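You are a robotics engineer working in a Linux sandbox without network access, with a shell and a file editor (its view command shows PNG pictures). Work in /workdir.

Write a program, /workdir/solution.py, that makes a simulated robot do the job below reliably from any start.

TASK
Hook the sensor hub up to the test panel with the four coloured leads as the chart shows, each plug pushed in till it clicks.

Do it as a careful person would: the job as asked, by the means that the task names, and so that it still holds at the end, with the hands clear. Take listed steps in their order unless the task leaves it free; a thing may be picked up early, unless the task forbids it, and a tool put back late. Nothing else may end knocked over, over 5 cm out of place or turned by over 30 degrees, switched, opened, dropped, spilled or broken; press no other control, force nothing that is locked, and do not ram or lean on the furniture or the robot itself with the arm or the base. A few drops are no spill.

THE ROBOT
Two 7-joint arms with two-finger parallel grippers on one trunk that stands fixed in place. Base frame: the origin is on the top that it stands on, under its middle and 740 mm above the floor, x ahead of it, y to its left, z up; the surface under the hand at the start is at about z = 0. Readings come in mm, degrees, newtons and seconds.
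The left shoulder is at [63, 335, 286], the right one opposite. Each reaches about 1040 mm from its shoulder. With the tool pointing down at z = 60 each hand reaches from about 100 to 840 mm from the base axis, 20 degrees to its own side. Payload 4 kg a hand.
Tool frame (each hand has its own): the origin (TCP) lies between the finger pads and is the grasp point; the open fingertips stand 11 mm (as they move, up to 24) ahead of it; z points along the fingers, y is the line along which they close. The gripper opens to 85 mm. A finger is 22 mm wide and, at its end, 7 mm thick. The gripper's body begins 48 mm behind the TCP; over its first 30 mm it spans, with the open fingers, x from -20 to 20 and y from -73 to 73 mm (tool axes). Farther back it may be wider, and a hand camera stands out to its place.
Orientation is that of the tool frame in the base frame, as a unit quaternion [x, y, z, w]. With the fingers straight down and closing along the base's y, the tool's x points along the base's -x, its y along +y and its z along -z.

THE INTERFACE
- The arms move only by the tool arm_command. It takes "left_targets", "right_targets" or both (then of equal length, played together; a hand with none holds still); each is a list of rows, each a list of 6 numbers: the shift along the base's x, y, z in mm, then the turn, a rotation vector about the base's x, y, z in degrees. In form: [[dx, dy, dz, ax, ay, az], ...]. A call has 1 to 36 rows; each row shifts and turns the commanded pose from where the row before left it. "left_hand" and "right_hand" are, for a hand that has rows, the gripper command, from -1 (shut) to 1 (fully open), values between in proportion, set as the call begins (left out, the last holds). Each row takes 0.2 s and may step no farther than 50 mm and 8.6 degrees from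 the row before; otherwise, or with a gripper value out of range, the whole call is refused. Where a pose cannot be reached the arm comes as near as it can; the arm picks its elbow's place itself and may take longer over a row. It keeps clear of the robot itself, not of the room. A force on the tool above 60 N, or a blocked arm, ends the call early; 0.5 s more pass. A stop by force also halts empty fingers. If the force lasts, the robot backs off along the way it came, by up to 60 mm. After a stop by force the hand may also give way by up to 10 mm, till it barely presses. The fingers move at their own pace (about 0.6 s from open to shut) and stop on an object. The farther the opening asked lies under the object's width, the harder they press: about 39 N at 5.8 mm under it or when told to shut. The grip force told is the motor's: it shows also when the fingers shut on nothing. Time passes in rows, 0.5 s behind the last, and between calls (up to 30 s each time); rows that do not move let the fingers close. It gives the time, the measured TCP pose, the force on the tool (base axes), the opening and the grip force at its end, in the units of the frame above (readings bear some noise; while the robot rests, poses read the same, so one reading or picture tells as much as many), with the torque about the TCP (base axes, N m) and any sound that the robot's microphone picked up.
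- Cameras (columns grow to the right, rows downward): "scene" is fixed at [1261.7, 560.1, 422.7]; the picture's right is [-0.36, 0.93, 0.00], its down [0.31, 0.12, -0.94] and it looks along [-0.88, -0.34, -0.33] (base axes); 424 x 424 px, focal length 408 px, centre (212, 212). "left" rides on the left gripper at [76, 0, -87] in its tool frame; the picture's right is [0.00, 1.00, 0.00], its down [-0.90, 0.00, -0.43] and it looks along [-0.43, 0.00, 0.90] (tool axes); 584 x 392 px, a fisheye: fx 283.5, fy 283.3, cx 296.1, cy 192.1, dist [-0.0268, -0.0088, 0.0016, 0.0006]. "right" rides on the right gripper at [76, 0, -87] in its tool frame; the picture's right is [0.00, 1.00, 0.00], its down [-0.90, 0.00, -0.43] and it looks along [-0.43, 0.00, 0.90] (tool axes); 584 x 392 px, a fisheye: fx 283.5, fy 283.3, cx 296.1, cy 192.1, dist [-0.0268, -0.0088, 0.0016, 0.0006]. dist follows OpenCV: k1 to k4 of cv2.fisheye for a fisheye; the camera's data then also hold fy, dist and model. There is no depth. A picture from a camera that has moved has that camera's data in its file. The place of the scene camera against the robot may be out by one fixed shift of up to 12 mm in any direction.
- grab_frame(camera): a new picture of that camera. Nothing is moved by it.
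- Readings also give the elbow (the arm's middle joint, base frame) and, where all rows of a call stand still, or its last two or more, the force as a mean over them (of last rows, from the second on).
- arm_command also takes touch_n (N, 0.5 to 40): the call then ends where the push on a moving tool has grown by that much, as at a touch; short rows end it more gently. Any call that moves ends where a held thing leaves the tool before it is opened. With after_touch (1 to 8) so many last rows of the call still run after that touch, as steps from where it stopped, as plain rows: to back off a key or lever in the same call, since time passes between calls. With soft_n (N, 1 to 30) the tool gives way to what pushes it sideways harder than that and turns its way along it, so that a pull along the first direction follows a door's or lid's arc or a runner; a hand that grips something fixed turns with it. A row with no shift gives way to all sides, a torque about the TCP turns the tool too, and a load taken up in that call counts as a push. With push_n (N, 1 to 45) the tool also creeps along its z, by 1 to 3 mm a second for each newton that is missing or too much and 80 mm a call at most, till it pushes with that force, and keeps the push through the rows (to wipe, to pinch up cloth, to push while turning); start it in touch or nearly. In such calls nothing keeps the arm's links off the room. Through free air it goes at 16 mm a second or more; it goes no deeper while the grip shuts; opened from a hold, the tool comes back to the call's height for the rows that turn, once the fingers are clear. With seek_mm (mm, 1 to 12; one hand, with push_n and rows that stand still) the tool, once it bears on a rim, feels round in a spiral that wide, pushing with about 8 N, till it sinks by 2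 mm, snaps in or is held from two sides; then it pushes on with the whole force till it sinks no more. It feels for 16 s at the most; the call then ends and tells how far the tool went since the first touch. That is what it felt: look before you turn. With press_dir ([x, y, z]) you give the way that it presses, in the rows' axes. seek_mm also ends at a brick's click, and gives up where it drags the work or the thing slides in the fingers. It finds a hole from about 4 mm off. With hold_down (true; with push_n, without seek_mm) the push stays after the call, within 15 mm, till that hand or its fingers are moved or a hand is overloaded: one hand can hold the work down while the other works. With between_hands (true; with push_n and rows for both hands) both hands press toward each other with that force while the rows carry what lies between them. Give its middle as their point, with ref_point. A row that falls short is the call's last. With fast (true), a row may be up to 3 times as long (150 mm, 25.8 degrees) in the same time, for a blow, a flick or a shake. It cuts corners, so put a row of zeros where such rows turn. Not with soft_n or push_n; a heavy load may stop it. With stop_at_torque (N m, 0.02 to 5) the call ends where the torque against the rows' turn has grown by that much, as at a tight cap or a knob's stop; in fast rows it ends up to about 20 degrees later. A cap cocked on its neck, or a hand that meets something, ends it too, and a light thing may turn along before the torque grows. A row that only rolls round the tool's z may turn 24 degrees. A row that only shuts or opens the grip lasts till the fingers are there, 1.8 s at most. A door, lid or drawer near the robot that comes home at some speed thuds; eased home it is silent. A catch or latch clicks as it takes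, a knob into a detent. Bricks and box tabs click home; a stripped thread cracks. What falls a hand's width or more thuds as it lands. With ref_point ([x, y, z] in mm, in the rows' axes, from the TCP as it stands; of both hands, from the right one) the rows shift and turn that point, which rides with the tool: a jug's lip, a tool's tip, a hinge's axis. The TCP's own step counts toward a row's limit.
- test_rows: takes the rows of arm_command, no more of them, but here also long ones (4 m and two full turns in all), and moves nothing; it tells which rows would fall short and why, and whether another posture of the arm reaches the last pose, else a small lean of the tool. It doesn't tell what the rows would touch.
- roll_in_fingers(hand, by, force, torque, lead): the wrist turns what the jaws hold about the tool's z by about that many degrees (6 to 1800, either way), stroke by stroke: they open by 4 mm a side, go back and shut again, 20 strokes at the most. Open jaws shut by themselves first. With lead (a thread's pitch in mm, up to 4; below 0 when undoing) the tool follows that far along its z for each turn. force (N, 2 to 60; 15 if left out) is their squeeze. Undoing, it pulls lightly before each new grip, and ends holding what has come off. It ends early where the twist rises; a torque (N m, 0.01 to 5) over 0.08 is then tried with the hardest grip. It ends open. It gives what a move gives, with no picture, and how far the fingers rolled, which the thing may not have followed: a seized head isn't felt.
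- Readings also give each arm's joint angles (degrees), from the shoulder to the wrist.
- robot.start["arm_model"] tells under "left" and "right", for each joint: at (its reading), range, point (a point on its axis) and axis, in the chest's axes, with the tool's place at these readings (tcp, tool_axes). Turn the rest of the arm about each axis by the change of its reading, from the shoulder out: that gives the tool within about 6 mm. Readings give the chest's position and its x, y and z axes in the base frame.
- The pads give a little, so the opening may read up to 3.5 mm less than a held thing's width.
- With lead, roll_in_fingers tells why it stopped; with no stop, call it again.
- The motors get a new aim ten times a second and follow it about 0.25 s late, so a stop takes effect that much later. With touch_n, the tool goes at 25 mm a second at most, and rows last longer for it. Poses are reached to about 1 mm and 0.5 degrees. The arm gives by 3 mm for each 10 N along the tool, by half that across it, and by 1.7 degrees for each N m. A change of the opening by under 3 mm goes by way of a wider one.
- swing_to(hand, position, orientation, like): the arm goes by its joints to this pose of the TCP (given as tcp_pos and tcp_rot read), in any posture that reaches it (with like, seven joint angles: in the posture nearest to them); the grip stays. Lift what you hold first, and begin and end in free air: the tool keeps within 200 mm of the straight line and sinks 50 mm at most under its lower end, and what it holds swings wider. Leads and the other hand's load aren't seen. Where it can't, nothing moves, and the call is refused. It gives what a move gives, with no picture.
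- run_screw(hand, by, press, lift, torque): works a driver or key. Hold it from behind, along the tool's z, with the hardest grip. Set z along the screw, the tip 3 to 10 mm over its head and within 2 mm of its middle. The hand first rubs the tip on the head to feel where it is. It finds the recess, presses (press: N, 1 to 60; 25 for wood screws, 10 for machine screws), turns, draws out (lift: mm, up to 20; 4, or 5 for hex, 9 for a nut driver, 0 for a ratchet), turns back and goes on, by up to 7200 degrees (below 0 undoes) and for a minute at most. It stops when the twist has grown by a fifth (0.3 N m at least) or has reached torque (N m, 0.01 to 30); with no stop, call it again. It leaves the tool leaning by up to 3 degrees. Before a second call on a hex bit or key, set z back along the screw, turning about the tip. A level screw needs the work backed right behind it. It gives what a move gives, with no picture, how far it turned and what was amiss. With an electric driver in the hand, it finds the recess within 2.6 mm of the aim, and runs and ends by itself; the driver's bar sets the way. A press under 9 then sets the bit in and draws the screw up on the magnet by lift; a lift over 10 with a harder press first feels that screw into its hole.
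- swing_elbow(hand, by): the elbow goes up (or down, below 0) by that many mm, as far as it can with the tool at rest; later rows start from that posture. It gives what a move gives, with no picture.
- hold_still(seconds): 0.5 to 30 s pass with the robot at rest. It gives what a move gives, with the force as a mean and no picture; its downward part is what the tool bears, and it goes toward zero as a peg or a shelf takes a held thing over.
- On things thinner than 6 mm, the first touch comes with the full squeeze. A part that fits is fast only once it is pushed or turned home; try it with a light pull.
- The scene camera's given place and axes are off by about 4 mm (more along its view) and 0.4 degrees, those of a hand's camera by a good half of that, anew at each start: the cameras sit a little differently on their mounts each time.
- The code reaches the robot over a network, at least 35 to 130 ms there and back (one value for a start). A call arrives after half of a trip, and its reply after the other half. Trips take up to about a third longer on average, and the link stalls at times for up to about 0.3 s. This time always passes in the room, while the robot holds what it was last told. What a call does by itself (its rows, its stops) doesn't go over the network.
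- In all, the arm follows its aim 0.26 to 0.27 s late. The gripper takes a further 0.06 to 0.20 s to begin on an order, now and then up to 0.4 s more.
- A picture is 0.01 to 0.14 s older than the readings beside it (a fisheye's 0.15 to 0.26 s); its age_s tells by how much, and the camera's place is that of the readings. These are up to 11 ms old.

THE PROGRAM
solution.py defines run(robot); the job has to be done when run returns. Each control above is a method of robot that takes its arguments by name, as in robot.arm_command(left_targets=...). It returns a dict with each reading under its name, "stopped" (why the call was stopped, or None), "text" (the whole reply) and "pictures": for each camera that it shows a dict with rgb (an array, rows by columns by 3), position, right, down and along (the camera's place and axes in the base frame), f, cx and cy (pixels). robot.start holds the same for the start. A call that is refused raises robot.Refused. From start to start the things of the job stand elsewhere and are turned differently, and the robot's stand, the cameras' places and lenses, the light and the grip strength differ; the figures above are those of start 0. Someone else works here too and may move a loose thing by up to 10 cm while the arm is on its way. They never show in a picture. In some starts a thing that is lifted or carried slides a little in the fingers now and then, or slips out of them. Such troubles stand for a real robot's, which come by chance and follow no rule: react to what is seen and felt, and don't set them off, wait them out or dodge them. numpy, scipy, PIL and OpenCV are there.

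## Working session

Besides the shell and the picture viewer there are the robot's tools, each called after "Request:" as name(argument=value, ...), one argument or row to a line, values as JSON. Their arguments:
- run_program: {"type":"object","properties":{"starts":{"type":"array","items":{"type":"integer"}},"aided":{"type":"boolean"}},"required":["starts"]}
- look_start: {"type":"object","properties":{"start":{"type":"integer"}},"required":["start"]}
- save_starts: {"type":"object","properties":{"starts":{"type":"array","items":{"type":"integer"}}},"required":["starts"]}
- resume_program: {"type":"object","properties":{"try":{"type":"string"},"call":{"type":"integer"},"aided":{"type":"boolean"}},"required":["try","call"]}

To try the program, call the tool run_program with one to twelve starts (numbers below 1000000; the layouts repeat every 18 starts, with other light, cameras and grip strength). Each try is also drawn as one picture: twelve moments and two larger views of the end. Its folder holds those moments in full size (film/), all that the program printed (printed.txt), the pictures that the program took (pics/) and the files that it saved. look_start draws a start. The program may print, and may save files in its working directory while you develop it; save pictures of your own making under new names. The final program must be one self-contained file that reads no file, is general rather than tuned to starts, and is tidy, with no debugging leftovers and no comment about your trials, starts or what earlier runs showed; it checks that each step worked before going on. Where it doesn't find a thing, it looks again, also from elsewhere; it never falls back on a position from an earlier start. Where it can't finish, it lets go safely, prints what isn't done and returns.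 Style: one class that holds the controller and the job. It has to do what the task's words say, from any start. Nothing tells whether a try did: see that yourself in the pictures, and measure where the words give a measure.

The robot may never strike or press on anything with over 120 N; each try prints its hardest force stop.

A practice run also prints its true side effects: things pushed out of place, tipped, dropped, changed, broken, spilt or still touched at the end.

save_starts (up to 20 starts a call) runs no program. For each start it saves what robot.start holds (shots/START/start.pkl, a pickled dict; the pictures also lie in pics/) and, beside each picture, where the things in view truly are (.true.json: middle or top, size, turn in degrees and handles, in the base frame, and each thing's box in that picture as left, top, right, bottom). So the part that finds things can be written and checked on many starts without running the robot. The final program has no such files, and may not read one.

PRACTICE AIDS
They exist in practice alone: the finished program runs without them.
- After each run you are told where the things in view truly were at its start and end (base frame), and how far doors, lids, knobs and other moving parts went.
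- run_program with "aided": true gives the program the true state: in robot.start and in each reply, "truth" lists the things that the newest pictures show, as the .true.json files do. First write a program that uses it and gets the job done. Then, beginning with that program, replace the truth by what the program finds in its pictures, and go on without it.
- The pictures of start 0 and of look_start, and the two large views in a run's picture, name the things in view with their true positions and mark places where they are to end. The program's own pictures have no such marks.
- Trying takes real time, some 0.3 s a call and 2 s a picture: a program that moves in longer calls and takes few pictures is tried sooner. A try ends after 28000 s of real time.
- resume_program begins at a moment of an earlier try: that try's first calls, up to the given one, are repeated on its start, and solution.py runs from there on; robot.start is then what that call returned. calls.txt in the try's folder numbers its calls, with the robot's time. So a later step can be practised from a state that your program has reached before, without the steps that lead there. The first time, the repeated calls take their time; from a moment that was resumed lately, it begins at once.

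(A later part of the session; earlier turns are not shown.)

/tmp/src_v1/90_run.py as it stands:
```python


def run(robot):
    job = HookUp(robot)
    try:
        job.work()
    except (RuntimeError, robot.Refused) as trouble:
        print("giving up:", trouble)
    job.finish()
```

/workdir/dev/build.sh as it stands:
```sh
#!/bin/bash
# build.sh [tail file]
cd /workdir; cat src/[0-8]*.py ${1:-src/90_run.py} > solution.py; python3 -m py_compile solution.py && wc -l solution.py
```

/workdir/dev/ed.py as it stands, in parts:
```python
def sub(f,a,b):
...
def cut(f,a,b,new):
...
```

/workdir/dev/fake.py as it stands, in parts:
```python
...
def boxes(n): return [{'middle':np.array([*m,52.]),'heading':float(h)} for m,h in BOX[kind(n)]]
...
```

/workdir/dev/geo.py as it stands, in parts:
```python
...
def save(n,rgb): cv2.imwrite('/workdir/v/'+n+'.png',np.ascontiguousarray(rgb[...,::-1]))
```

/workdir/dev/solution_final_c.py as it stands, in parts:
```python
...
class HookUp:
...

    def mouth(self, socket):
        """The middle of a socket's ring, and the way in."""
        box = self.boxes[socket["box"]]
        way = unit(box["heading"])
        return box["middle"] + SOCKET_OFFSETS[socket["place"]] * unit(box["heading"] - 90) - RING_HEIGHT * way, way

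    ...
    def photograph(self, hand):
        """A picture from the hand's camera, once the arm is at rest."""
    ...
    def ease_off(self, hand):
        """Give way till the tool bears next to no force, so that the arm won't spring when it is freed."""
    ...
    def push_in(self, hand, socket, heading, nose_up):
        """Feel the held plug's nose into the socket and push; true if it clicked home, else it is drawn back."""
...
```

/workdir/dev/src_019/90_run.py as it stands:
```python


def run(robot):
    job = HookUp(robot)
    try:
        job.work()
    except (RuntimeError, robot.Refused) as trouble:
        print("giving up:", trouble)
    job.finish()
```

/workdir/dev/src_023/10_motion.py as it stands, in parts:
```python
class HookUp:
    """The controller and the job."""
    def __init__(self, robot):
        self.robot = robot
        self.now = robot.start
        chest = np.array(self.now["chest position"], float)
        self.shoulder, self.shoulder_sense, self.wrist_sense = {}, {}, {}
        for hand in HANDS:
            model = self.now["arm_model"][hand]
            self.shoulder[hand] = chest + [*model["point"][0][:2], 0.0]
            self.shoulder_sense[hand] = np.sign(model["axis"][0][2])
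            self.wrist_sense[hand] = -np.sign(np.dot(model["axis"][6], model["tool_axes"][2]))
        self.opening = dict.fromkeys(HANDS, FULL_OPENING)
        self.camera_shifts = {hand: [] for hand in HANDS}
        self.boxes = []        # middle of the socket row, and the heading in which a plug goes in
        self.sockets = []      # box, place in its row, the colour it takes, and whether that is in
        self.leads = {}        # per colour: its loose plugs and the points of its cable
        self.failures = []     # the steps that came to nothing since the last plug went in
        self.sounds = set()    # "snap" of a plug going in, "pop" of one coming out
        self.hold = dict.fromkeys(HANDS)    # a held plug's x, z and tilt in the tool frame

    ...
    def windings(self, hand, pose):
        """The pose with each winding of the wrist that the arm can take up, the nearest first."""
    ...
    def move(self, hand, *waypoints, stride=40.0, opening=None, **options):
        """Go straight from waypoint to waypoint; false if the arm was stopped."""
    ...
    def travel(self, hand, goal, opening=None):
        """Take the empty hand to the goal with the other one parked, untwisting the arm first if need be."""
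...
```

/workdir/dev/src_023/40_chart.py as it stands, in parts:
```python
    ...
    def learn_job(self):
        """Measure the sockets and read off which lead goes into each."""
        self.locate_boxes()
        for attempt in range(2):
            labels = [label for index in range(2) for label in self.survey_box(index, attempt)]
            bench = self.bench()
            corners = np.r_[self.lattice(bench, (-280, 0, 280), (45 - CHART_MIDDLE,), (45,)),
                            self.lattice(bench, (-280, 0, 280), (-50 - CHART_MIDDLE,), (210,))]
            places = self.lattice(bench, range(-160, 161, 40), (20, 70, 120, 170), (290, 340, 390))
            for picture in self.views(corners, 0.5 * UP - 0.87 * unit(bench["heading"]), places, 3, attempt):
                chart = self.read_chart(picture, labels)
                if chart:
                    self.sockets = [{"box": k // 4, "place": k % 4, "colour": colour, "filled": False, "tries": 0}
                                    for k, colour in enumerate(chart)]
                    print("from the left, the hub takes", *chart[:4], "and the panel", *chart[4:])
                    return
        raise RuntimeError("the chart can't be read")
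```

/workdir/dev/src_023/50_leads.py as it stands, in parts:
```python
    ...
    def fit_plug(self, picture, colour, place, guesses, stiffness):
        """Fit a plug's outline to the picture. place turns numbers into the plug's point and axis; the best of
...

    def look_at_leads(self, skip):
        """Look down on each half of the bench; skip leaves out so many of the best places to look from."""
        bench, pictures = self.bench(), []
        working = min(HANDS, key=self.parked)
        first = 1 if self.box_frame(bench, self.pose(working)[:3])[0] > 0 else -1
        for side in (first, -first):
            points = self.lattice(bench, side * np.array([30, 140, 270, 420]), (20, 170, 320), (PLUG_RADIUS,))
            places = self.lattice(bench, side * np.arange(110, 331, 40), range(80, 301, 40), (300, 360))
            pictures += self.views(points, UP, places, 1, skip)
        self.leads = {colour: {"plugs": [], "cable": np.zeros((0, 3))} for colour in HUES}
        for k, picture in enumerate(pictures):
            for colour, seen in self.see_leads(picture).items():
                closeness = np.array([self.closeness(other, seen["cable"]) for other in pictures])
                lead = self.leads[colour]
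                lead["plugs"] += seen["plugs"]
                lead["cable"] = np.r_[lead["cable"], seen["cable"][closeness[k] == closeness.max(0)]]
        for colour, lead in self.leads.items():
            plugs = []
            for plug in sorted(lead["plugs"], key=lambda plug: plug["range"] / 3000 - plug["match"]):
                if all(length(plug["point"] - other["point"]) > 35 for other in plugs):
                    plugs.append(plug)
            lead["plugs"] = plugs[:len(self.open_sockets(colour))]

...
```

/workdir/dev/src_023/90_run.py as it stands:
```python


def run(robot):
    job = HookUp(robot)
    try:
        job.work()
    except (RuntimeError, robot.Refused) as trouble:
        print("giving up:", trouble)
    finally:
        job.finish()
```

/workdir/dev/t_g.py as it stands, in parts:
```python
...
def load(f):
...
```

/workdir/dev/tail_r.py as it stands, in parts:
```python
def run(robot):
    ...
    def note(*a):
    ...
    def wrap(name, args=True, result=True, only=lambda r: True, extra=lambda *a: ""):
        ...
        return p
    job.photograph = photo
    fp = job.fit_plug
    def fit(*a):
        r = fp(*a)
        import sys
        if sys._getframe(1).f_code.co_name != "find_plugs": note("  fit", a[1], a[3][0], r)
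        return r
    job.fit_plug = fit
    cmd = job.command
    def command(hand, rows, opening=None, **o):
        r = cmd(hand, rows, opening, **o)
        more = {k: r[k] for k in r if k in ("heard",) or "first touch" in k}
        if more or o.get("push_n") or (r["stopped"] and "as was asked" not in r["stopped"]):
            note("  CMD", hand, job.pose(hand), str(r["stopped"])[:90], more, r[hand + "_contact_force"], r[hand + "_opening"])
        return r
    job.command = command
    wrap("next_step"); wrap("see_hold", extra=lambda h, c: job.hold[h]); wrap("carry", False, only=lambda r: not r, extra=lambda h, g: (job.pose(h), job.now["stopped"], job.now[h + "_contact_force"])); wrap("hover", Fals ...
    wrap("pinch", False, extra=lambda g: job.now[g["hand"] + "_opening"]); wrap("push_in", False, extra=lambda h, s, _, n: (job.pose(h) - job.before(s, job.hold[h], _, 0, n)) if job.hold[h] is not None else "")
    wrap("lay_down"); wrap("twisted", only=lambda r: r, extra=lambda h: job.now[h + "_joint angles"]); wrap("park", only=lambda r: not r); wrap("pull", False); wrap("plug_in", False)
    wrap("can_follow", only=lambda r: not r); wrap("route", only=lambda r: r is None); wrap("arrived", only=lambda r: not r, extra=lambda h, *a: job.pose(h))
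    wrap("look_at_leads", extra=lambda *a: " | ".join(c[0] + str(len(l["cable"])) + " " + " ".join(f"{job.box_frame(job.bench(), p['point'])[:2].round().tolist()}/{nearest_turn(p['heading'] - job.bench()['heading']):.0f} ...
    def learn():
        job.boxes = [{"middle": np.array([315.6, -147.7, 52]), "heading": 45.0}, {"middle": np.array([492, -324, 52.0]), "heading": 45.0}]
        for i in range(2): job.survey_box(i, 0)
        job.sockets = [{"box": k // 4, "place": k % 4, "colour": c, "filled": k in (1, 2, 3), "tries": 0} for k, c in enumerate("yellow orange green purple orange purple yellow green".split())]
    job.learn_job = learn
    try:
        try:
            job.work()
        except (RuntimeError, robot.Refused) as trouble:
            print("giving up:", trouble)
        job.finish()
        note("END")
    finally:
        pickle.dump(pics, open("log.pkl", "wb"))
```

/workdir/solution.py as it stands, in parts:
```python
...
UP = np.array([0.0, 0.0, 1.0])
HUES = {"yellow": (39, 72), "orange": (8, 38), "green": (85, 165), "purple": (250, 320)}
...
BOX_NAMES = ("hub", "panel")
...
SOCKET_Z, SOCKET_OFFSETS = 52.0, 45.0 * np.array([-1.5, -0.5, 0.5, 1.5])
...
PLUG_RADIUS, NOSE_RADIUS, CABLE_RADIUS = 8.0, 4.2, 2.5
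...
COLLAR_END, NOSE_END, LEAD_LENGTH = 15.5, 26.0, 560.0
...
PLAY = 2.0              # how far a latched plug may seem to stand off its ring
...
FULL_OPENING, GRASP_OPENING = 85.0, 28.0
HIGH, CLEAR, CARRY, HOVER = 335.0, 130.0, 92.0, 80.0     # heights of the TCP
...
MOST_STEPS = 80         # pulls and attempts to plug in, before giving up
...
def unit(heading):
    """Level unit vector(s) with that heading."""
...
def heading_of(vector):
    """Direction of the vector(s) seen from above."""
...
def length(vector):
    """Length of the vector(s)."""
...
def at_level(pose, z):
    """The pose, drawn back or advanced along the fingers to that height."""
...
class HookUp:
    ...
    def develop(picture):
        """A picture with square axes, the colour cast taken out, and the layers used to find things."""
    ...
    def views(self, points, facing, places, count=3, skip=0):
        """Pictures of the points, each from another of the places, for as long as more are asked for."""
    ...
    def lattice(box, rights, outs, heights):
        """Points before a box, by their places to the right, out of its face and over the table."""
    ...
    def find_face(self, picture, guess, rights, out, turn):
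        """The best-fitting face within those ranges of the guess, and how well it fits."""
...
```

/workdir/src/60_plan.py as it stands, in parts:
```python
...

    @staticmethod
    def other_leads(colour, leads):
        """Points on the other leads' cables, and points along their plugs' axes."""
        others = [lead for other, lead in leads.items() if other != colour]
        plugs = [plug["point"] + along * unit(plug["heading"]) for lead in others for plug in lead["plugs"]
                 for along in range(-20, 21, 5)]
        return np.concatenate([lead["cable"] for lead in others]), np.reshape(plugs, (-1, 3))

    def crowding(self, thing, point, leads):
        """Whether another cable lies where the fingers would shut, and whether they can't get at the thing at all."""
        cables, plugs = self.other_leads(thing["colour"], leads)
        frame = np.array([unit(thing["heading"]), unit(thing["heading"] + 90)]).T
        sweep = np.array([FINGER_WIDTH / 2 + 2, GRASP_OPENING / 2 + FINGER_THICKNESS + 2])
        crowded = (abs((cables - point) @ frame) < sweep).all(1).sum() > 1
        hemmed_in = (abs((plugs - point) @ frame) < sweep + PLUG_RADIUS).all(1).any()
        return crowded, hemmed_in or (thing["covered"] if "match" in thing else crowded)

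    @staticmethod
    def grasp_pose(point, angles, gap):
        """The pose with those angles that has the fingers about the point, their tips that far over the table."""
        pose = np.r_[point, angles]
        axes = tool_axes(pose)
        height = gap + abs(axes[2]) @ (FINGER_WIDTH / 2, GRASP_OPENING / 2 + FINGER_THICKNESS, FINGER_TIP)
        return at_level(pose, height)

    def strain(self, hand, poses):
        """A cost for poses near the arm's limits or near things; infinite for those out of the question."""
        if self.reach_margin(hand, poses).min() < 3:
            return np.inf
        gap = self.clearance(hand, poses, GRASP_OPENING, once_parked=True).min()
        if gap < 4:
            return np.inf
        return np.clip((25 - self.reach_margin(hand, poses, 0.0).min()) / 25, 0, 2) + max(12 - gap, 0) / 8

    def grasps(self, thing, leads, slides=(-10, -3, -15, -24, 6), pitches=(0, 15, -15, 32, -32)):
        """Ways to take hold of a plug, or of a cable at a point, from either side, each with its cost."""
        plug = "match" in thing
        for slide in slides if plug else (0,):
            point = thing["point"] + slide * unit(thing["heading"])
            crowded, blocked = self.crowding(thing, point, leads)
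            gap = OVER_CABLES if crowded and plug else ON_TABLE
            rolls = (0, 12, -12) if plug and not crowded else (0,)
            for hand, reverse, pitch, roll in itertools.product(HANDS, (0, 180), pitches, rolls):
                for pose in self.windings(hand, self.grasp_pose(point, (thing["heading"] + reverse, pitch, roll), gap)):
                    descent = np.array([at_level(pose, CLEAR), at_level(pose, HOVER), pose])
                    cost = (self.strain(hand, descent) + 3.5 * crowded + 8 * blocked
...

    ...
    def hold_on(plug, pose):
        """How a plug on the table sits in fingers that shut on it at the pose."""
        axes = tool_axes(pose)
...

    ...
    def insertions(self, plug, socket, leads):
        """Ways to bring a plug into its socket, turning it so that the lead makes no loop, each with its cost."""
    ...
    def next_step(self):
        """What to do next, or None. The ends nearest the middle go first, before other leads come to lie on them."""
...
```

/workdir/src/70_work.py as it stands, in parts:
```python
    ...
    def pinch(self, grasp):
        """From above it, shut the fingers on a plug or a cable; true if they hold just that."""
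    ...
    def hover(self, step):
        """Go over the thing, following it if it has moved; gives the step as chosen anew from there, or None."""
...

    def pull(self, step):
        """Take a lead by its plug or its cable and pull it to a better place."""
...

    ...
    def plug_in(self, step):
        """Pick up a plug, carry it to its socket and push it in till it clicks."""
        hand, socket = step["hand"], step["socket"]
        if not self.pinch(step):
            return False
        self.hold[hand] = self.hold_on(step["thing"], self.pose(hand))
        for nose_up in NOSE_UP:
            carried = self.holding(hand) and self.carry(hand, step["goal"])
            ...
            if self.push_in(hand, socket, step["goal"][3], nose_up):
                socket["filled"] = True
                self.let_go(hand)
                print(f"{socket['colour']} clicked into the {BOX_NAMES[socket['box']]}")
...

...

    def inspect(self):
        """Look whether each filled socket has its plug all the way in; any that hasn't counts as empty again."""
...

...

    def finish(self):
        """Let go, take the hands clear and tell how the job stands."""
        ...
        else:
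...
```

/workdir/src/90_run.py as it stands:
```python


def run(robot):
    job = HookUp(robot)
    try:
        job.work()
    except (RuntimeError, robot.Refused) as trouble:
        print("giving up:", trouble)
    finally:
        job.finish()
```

```bash
cd /workdir/dev; python3 - <<'EOF'
from ed import *
sub('10_motion.py','''        self.sockets = []      # box, place in its row, the colour it takes, and whether that is in
''','''        self.sockets = []      # box, place in its row, colour, whether that plug is home, and how far short of it
''')
sub('40_chart.py','''                    self.sockets = [{"box": k // 4, "place": k % 4, "colour": colour, "filled": False, "tries": 0}
                                    for k, colour in enumerate(chart)]
''','''                    self.sockets = [{"box": k // 4, "place": k % 4, "colour": colour, "filled": False, "short": np.inf,
                                     "tries": 0} for k, colour in enumerate(chart)]
''')
sub('50_leads.py','''    def look_at_leads(self, skip):''','''    @staticmethod
    def no_leads():
        """The leads, with nothing seen of them."""
        return {colour: {"plugs": [], "cable": np.zeros((0, 3))} for colour in HUES}

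    def look_at_leads(self, skip):''')
sub('50_leads.py','''        self.leads = {colour: {"plugs": [], "cable": np.zeros((0, 3))} for colour in HUES}
''','''        self.leads = self.no_leads()
''')
sub('60_plan.py','''        plug = "match" in thing
        for slide in''','''        plug, raised = "match" in thing, max(thing["point"][2] - PLUG_RADIUS, 0)
        for slide in''')
sub('60_plan.py','''                for pose in self.windings(hand, self.grasp_pose(point, (thing["heading"] + reverse, pitch, roll), gap)):
''','''                angles = thing["heading"] + reverse, pitch, roll
                for pose in self.windings(hand, self.grasp_pose(point, angles, gap + raised)):
''')
sub('60_plan.py','''        """How a plug on the table sits in fingers that shut on it at the pose."""''','''        """How a level plug sits in fingers that shut on it at the pose."""''')
sub('70_work.py','''    def pull(self, step):''','''    def over_table(self, skip):
        """Look at the leads, choose a step and go over the thing that it takes; gives the step, or None."""
        self.look_at_leads(skip)
        step = self.next_step()
        if step is None:
            return None
        step["socket"]["tries"] += 1
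        return self.hover(step)

    def over_socket(self, socket):
        """Go over a plug that sticks in its socket short of home; gives the step to plug it in anew, or None."""
        mouth, way = self.mouth(socket)
        plug = {"colour": socket["colour"], "point": mouth - (COLLAR_END + socket["short"]) * way,
                "heading": heading_of(way), "match": 1.0, "covered": False}
        for step in sorted(self.insertions(plug, socket, self.no_leads()), key=lambda option: option["cost"])[:6]:
            if self.travel(step["hand"], at_level(step["pose"], CLEAR), GRASP_OPENING):
                return step
        return None

    def pull(self, step):''')
sub('70_work.py','''        """Pick up a plug, carry it to its socket and push it in till it clicks."""
        hand, socket = step["hand"], step["socket"]
        if not self.pinch(step):
            return False
        self.hold[hand] = self.hold_on(step["thing"], self.pose(hand))
''','''        """Pick up a plug, or draw it out if it sticks in its socket; bring it there and push it in till it clicks."""
        hand, socket = step["hand"], step["socket"]
        if not self.pinch(step):
            return False
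        self.hold[hand] = self.hold_on(step["thing"], self.pose(hand))
        if self.stuck(socket):
            socket["short"] = np.inf
            self.move(hand, self.pose(hand) - np.r_[NOSE_END * self.mouth(socket)[1], 0, 0, 0], stride=4.0)
''')
sub('70_work.py','''                socket["filled"] = True
''','''                socket.update(filled=True, short=0.0)
''')
cut('70_work.py','''    def inspect(self):''','''    def finish(self):''','''    @staticmethod
    def stuck(socket):
        """Whether a socket has its plug in it, but short of home."""
        return not socket["filled"] and np.isfinite(socket["short"])

    def short_of_home(self, picture, socket):
        """How far off the ring the picture shows a plug of the socket's colour; infinite if it shows none there."""
        mouth, way = self.mouth(socket)

        def place(numbers):
            short, aside, turn = numbers
            axis = unit(heading_of(way) + turn)
            return mouth - (COLLAR_END + short) * axis + aside * np.cross(way, UP), axis

        guesses = np.array([(short, 0.0, turn) for short in (0, 4, 8) for turn in (0, 10, -10)])
        (short, _, _), match = self.fit_plug(picture, socket["colour"], place, guesses, 0.01)
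        return short if match > 0.7 else np.inf

    def inspect(self):
        """Look whether the plugs that went in are still home: a lead lifted from under one can lever it out."""
        self.sounds.discard("pop")
        for index, box in enumerate(self.boxes):
            doubtful = [socket for socket in self.sockets if socket["box"] == index and np.isfinite(socket["short"])]
            places = self.lattice(box, range(-100, 101, 25), (80, 110, 140), (200, 230, 260))
            row = self.lattice(box, (-85, 0, 85), (5, 60), (SOCKET_Z,))
            for looked, picture in enumerate(self.views(row, UP, places, 3 if doubtful else 0)):
                fit, face = self.find_face(picture, box, (-30, 30), 3, 0)
                if fit > 0.45:
                    picture["position"] += box["middle"] - face["middle"]
                for socket in doubtful:
                    short = min(self.short_of_home(picture, socket), socket["short"] if looked else np.inf)
                    socket.update(filled=short < PLAY, short=short)
                doubtful = [socket for socket in doubtful if not socket["filled"]]
                if not doubtful:
                    break
            for socket in doubtful:
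                if not socket["filled"]:
                    print(f"{socket['colour']} has come loose from the {BOX_NAMES[index]}")

    def work(self):
        """Plug in one end after the other, pulling a lead to a better place where its plug is hard to get at."""
        self.learn_job()
        fruitless = 0
        for _ in range(MOST_STEPS):
            stuck = next(filter(self.stuck, self.sockets), None)
            step = self.over_socket(stuck) if stuck else self.over_table(fruitless % 4)
            fruitless += 1
            if step and not (self.pull if "place" in step else self.plug_in)(step):
                self.failures.append(step)
            elif step and step["socket"]["filled"]:
                self.failures, fruitless = [], 0
            if stuck or "pop" in self.sounds or all(socket["filled"] for socket in self.sockets):
                self.inspect()
            if all(socket["filled"] for socket in self.sockets):
                return

''')
EOF
cd /workdir; dev/build.sh; awk 'length>120' solution.py; grep -n 'PLAY\|sits_home' solution.py
cat > dev/t_gap2.py <<'EOF'
import sys, glob, json, pickle; sys.path.insert(0,'/workdir'); sys.path.insert(0,'/workdir/dev')
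from solution import *
from t_g import load
from multiprocessing import Pool
def measure(p, boxes, sockets):
    h = HookUp.__new__(HookUp); h.boxes = list(boxes)
    index = min(range(2), key=lambda i: length(boxes[i]['middle'] - p['position']))
    fit, face = h.find_face(p, boxes[index], (-30, 30), 3, 0)
    p['position'] += boxes[index]['middle'] - face['middle']
    return [h.short_of_home(p, s) for s in sockets if s['box'] == index and s['filled']]
def one(f):
    R = []
    for e in pickle.load(open(f, 'rb')):
        if e['tag'] == 'inspect':
            p = dict(e['picture']); p['cx'] += .5; p['cy'] += .5
            R += [(f[14:29], r) for r in measure(HookUp.develop(p), e['boxes'], e['sockets'])]
    return R
def clean(d):
    from fake import boxes
    n = int(d.split('start')[-1]); R = []
    S = [{"box": k // 4, "place": k % 4, "colour": c, "filled": True} for k, c in enumerate("yellow orange green purple orange purple yellow green".split())]
    fs = sorted(glob.glob(d + '/pics/*.png'), key=lambda f: int(f.split('/')[-1].split('_')[0]))
    for f in fs[-2:]: R += measure(HookUp.develop(load(f)), boxes(n), S)
    return d[14:], np.array(R)
if __name__ == '__main__':
    np.set_printoptions(suppress=True, precision=1, linewidth=200)
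    P = Pool(4)
    A = sum(P.map(one, sorted(glob.glob('/workdir/runs/02[367]*/log.pkl'))), [])
    R = np.array([r for _, r in A]); print(len(R), np.percentile(R[np.isfinite(R)], [0, 1, 5, 50, 95, 99, 100]), [(n, round(r, 1)) for n, r in A if r > 1.4])
    for r in P.map(clean, sorted(glob.glob('/workdir/runs/028*') + glob.glob('/workdir/runs/035*'))): print(*r)
EOF
time python3 dev/t_gap2.py
```

```text
1404 solution.py
37:PLAY = 2.0              # how far a latched plug may seem to stand off its ring
1355:                    socket.update(filled=short < PLAY, short=short)
255 [-1.7 -1.5 -1.3 -0.1  1.3  1.8  2.3] [('023_start90009/', np.float64(1.4)), ('023_start90015/', np.float64(2.1)), ('026_start26/log', np.float64(1.4)), ('026_start90004/', np.float64(1.4)), ('026_start90009/', np.float64(1.6)), ('027_start13/log', np.float64(2.1)), ('027_start13/log', inf), ('027_start13/log', inf), ('027_start13/log', inf), ('027_start13/log', np.float64(2.3)), ('027_start13/log', np.float64(1.4))]
028_start180000 [ 0.9 -0.5  0.1  0.2  2.7 -0.1  1.7  1.7]
028_start180003 [1.1 0.7 0.3 1.5 2.2 0.6 1.3 0.7]
028_start180004 [ inf -0.8 -0.6 -1.3  1.2  1.6  inf -0.5]
028_start180005 [-1.8 -1.5 -0.7  0.3 -1.6 -0.5 -0.6  0.4]
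028_start180007 [-0.  -0.2 -0.3 -0.4  1.2  0.4  0.2  0.1]
028_start180009 [-0.5 -0.2 -1.1 -0.4 -0.1  0.  -0.  -0.5]
028_start180012 [-1.  -0.9 -1.5 -0.9 -0.6 -0.7 -0.4 -1.2]
028_start180013 [-0.4 -0.2  0.5  0.3  0.  -0.6 -0.5  0.8]
028_start180014 [-1.2 -0.4  0.2 -0.8  0.4 -0.2  0.9  0.2]
028_start180015 [ 0.1 -0.5 -0.1 -0.4  0.9  0.2 -0.3 -0.2]
028_start180016 [-0.6 -0.6 -0.7  0.4 -0.8  0.9 -0.4  0. ]
028_start180017 [-1.1 -0.3 -0.4 -0.4 -0.6 -0.3 -0.2  0.7]
035_start270001 [-0.4 -0.9 -0.8 -0.6 -0.9 -1.2 -0.6 -0.6]
035_start270002 [-1.2 -0.4 -1.  -0.6 -0.4  0.6 -1.1 -0.5]
035_start270003 [ 0.3 -0.4  0.5 -0.1  0.6 -0.1  0.6 -0.4]
035_start270004 [0.7 0.9 1.5 1.3 2.2 2.3 2.4 1.2]
035_start270006 [-0.1  0.  -0.1  0.3  0.3 -0.5 -0.1  0.2]
035_start270008 [-0.2 -0.5 -0.6 -0.8 -0.1 -0.2 -0.9  3.8]
035_start270009 [-0.4 -0.7 -0.8 -0.9 -0.7  0.1 -1.  -0.9]
035_start270010 [ 0.7 -0.3  0.   0.6 -0.2 -0.7 -0.   0.1]
035_start270011 [-0.  -0.1  0.4  0.8  1.8  1.   0.7  0.2]
035_start270013 [0.9 0.9 1.2 1.3 1.5 0.  0.6 1.1]
035_start270015 [-0.4 -0.5 -0.2 -1.   0.7 -0.3  0.  -0.1]
035_start270016 [0.7 0.6 1.  1.6 1.3 1.3 2.1 1.6]
real	1m16.841s
user	2m27.474s
sys	0m2.592s
```

```bash
cd /workdir/dev; python3 - <<'EOF'
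from ed import *
sub('00_head.py','PLAY = 2.0 ','PLAY = 2.5 ')
sub('10_motion.py','''    def mouth(self, socket):
        """The middle of a socket's ring, and the way in."""
        box = self.boxes[socket["box"]]
''','''    def mouth(self, socket, box=None):
        """The middle of a socket's ring, and the way in: on its box as surveyed, or as given."""
        box = box or self.boxes[socket["box"]]
''')
sub('70_work.py','''    def short_of_home(self, picture, socket):
        """How far off the ring the picture shows a plug of the socket's colour; infinite if it shows none there."""
        mouth, way = self.mouth(socket)
''','''    def short_of_home(self, picture, socket, box):
        """How far off the ring the picture shows a plug of the socket's colour; infinite if it shows none there."""
        mouth, way = self.mouth(socket, box)
''')
sub('70_work.py','''                fit, face = self.find_face(picture, box, (-30, 30), 3, 0)
                if fit > 0.45:
                    picture["position"] += box["middle"] - face["middle"]
                for socket in doubtful:
                    short = min(self.short_of_home(picture, socket), socket["short"] if looked else np.inf)
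''','''                fit, shown = self.find_face(picture, box, (-30, 30), 3, 0)
                for socket in doubtful:
                    short = self.short_of_home(picture, socket, shown if fit > 0.45 else box)
                    short = min(short, socket["short"]) if looked else short
''')
s=open('t_gap2.py').read()
s=s.replace("    p['position'] += boxes[index]['middle'] - face['middle']\n","").replace("h.short_of_home(p, s)","h.short_of_home(p, s, face)")
open('t_gap2.py','w').write(s)
EOF
cd /workdir; dev/build.sh; time python3 dev/t_gap2.py; cp dev/solution_final_c.py solution.py
```

```text
1403 solution.py
255 [-1.8 -1.2 -0.9 -0.1  1.1  1.5  1.8] [('023_start90034/', np.float64(1.5)), ('026_start5/log.', np.float64(1.6)), ('027_start13/log', np.float64(1.6)), ('027_start13/log', inf), ('027_start13/log', inf), ('027_start13/log', inf), ('027_start13/log', np.float64(1.8))]
028_start180000 [ 0.7 -0.6  0.2  0.4  3.9  0.3  1.3  0.5]
028_start180003 [0.8 0.6 0.4 1.7 1.9 0.5 1.4 1. ]
028_start180004 [ inf -0.7 -0.8 -1.7  0.7  1.4  inf -0. ]
028_start180005 [-1.7 -1.5 -0.7  0.2 -1.3 -0.4 -0.7  0.1]
028_start180007 [ 0.2 -0.1 -0.4 -0.6  1.4  0.5  0.2 -0.1]
028_start180009 [-0.6 -0.2 -1.1 -0.3 -0.6 -0.1  0.1 -0.1]
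028_start180012 [-1.2 -1.  -1.4 -0.7 -0.9 -0.9 -0.3 -0.9]
028_start180013 [-1.1 -0.4  0.8  1.   0.  -0.7 -0.5  0.8]
028_start180014 [-1.1 -0.3  0.2 -0.9  0.8 -0.1  0.8 -0.1]
028_start180015 [ 0.  -0.5 -0.1 -0.3  0.8  0.2 -0.3 -0.1]
028_start180016 [-0.5 -0.6 -0.7  0.3 -0.7  0.9 -0.5 -0. ]
028_start180017 [-1.  -0.2 -0.4 -0.4 -0.4 -0.3 -0.2  0.6]
035_start270001 [-0.4 -0.9 -0.8 -0.5 -0.9 -1.3 -0.6 -0.6]
035_start270002 [-1.1 -0.4 -1.  -0.7 -0.3  0.6 -1.1 -0.6]
035_start270003 [ 0.1 -0.4  0.5  0.1  0.4 -0.1  0.6 -0.2]
035_start270004 [0.7 0.9 1.5 1.3 3.3 2.7 2.  0.1]
035_start270006 [-0.1  0.1 -0.1  0.2  0.3 -0.5 -0.1  0.2]
035_start270008 [-0.9 -0.7 -0.4 -0.1 -0.6 -0.4 -0.7  4.3]
035_start270009 [-0.5 -0.8 -0.7 -0.8 -0.8  0.1 -0.9 -0.8]
035_start270010 [ 0.8 -0.3  0.   0.5 -0.1 -0.6 -0.1  0. ]
035_start270011 [-0.1 -0.1  0.4  1.   2.4  1.2  0.5 -0.4]
035_start270013 [-0.3  0.5  1.6  2.4  1.2 -0.1  0.7  1.4]
035_start270015 [-0.6 -0.6 -0.1 -0.9  0.5 -0.4  0.1  0.2]
035_start270016 [1.  0.7 0.9 1.3 1.6 1.5 1.9 1.3]
real	1m15.754s
user	2m25.409s
sys	0m2.359s
```

```bash
cd /workdir; python3 -c "
from PIL import Image
import glob
W=Image.new('RGB',(1600,1200))
for i,(d,k) in enumerate((('028_start180000',-1),('035_start270004',-1),('035_start270011',-1),('035_start270013',-2),('028_start180003',-1),('035_start270016',-1))):
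    fs=sorted(glob.glob(f'runs/{d}/pics/*.png'),key=lambda f:int(f.split('/')[-1].split('_')[0]))
    W.paste(Image.open(fs[k]).convert('RGB').crop((126,60,466,230)).resize((800,400),Image.LANCZOS),(800*(i%2),400*(i//2)))
W.save('v/z.png')
"
```

```text
(no output)
```

View /workdir/v/z.png

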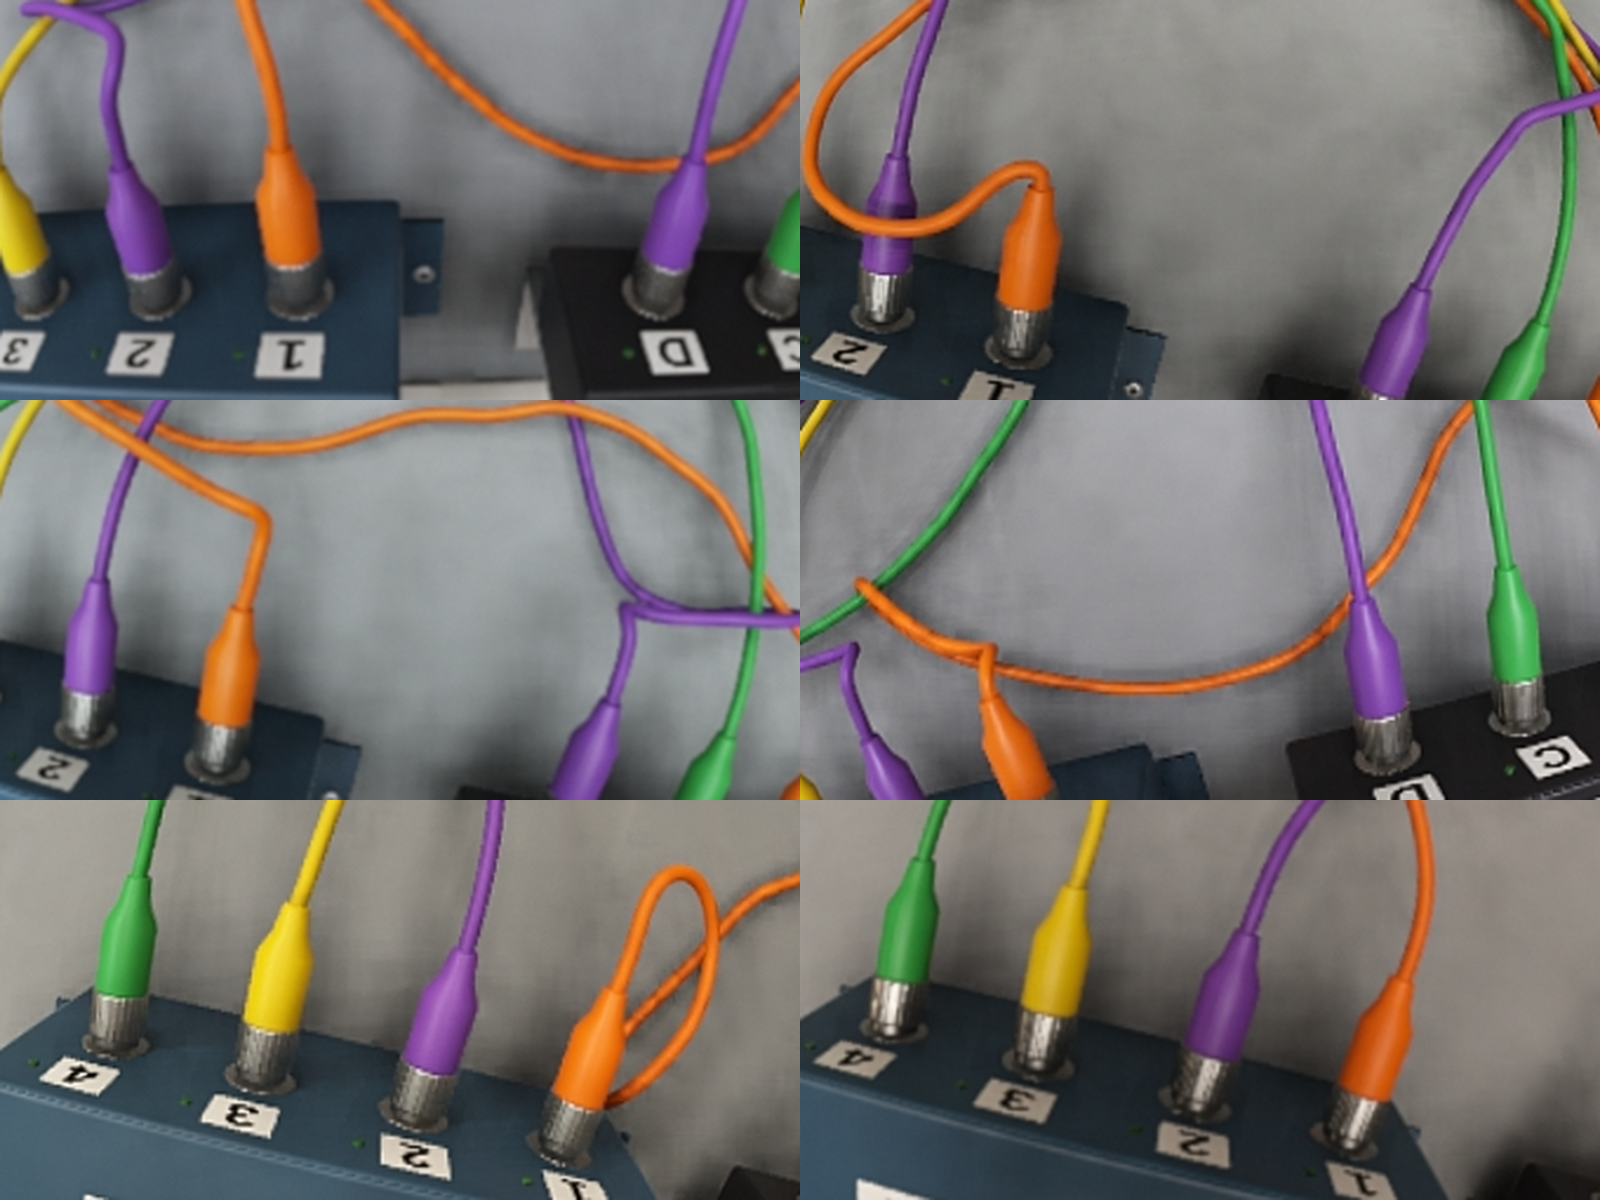

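```bash
cd /workdir; python3 - <<'EOF'
s=open('dev/tail.py').read()
s=s.replace('wrap("next_step");','wrap("next_step"); wrap("over_socket", False); wrap("short_of_home", False, extra=lambda p, s, b: (s["box"], s["colour"]));')
s=s.replace('''    job.fit_plug = fit
''','')
open('dev/tail.py','w').write(s)
r=s.replace('''    try:
        try:
            job.work()''','''    def learn():
        job.boxes = [{'middle': np.array([287, 175, 52.]), 'heading': 135.}, {'middle': np.array([463, 351, 52.]), 'heading': 135.}]
        job.sockets = [{"box": k // 4, "place": k % 4, "colour": c, "filled": True, "short": 0.0, "tries": 0} for k, c in enumerate("yellow orange green purple orange purple yellow green".split())]
        job.leads = job.no_leads()
        for k in range(2): job.photograph("left")
        job.inspect()
    job.learn_job = learn
    try:
        try:
            job.work()''')
open('dev/tail_r.py','w').write(r)
i=s.replace('''    try:
        try:
            job.work()''','''    push_in, seen = job.push_in, []
    def push_in2(hand, socket, heading, nose_up):
        r = push_in(hand, socket, heading, nose_up)
        if r and not any(socket is s for s in seen):
            seen.append(socket)
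            if len(seen) in (2, 5, 7):
                way, start = job.mouth(socket)[1], job.pose(hand)
                for k in range(16):
                    job.command(hand, [[*(-1.0 * way), 0, 0, 0]])
                    if (start - job.pose(hand))[:3] @ way > 4.5: break
                job.ease_off(hand)
                note("INJECT loosen", socket["box"], socket["colour"], (start - job.pose(hand))[:3] @ way, k)
        return r
    job.push_in = push_in2
    try:
        try:
            job.work()''')
open('dev/tail_i.py','w').write(i)
EOF
dev/build.sh dev/tail_r.py; tail -2 runs/028_start180000/calls.txt
```

```text
1475 solution.py
311 658.7 s arm_command
312 660.9 s arm_command
```

Request:
resume_program(
  try="035_start270008",
  call=408,
)

```text
start 270008: the program ran to its end; ended at 854 s after 50 calls; force stops 0; side effects: none; picture: runs/039_start270008/film.png
truly, at the start (base frame, mm): green lead middle [538.0, 39.0, 3.0]; green plug middle [367.0, -176.0, 8.0], turned 145.0 degrees; green plug middle [711.0, 251.0, 8.0], turned 146.0 degrees; yellow lead middle [561.0, 126.0, 3.0]; yellow plug middle [359.0, -68.0, 8.0], turned 138.0 degrees; yellow plug middle [762.0, 321.0, 8.0], turned 144.0 degrees; purple lead middle [519.0, 256.0, 3.0]; purple plug middle [343.0, 46.0, 8.0], turned -149.0 degrees; purple plug middle [696.0, 465.0, 8.0], turned 165.0 degrees; orange lead middle [364.0, 210.0, 3.0]; orange plug middle [153.0, 25.0, 8.0], turned 136.0 degrees; orange plug middle [573.0, 396.0, 8.0], turned 142.0 degrees; hook-up chart middle [307.0, 497.0, 133.0], turned 38.0 degrees
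truly, at the end (base frame, mm): green lead middle [472.0, 183.0, 27.0]; green plug middle [314.0, 177.0, 52.0], turned 44.0 degrees; green plug middle [523.0, 387.0, 51.0], turned -32.0 degrees; yellow lead middle [442.0, 142.0, 25.0]; yellow plug middle [249.0, 113.0, 52.0], turned 161.0 degrees; yellow plug middle [491.0, 354.0, 52.0], turned 159.0 degrees; purple lead middle [484.0, 197.0, 32.0]; purple plug middle [347.0, 210.0, 51.0], turned 133.0 degrees; purple plug middle [458.0, 322.0, 52.0], turned 42.0 degrees; orange lead middle [395.0, 187.0, 19.0]; orange plug middle [282.0, 145.0, 52.0], turned 94.0 degrees; orange plug middle [427.0, 289.0, 52.0], turned 46.0 degrees; hook-up chart middle [307.0, 497.0, 133.0], turned 38.0 degrees
green has come loose from the panel
green clicked into the panel
done: all four leads are plugged in at both ends
```

```bash
cd /workdir; cut -c1-230 runs/039*/log.txt; cp dev/solution_final_c.py solution.py
```

```text
 777.3 #2 PIC 0 learn left [465.8, 345.6, 144.4, 135.8, -0.2, 1.1]
 778.7 #4 PIC 1 learn left [465.8, 345.6, 144.4, 135.8, -0.2, 1.1]
 782.7 #8 PIC 2 inspect left [304.9, 183.6, 142.9, 120.0, 0.1, -0.1]
 782.7 #8 short_of_home -> -0.65 (0,yellow) 
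 782.7 #8 short_of_home -> -0.62 (0,orange) 
 782.7 #8 short_of_home -> -0.32 (0,green) 
 782.7 #8 short_of_home -> -0.16 (0,purple) 
 787.6 #12 PIC 3 inspect left [484.1, 359.2, 144.6, 119.9, -0.1, -0.1]
 787.6 #12 short_of_home -> 0.29 (1,orange) 
 787.6 #12 short_of_home -> -0.30 (1,purple) 
 787.6 #12 short_of_home -> -0.61 (1,yellow) 
 787.6 #12 short_of_home -> 4.26 (1,green) 
 791.3 #16 PIC 4 inspect left [436.2, 314.6, 143.0, 150.0, -0.3, 0.1]
 791.3 #16 short_of_home -> 4.20 (1,green) 
 794.6 #20 PIC 5 inspect left [533.6, 413.6, 142.2, 120.3, 0.1, 0.1]
 794.6 #20 short_of_home -> 4.48 (1,green) 
 796.8 #22 over_socket -> {cost:0.15 thing:{colour:green point:[525.4, 384.1, 52.0] heading:135.00 match:1.00 covered:False} hand:left pose:[532.4, 377.0, 68.5, 135.0, 0.0, 0.0] blocked:False socket:{box:1 place:3 colour:green sho
 802.6 #24 come_down -> -5.70  
 804.0 #25 pinch -> True 16.30 
 806.4 #26   CMD left [549.7, 361.8, 63.0, 135.1, 0.2, 0.2] None {heard:pop} (0.40,0.10,0.40) 16.30
 809.0 #30 PIC 6 see_hold left [558.5, 349.1, 67.8, 135.2, 4.7, -0.4]
 809.0 #30 see_hold left green -> 0.64 [-6.7, 11.8, -0.6] 
 830.4 #34   CMD left [529.6, 379.8, 61.4, 133.3, 2.1, 0.3] None {the left tool went since the first touch:(-3.20,2.10,0.20)} (7.20,-6.10,-6.20) 16.20
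 834.2 #37   CMD left [527.3, 382.5, 61.5, 133.4, 2.4, 0.3] stopped in row 7 (left hand): the force on the tool changed by as much as was asked; the c {heard:snap} (0.70,-0.70,1.80) 16.20
 834.2 #37 push_in -> True [-7.8, 8.2, 0.6, -1.6, -2.1, 0.3] 
 839.0 #40 plug_in -> True  
 843.0 #44 PIC 7 inspect left [304.4, 184.7, 142.0, 120.2, -0.3, -0.0]
 843.0 #44 short_of_home -> -0.67 (0,yellow) 
 843.0 #44 short_of_home -> -0.56 (0,orange) 
 843.0 #44 short_of_home -> -0.27 (0,green) 
 843.0 #44 short_of_home -> -0.23 (0,purple) 
 847.6 #48 PIC 8 inspect left [481.0, 358.9, 141.7, 120.1, 0.3, -0.1]
 847.6 #48 short_of_home -> 0.22 (1,orange) 
 847.6 #48 short_of_home -> -0.32 (1,purple) 
 847.6 #48 short_of_home -> -0.60 (1,yellow) 
 847.6 #48 short_of_home -> 0.23 (1,green) 
 854.4 #50 END
```

```bash
cd /workdir; dev/build.sh dev/tail_i.py
```

```text
1482 solution.py
```

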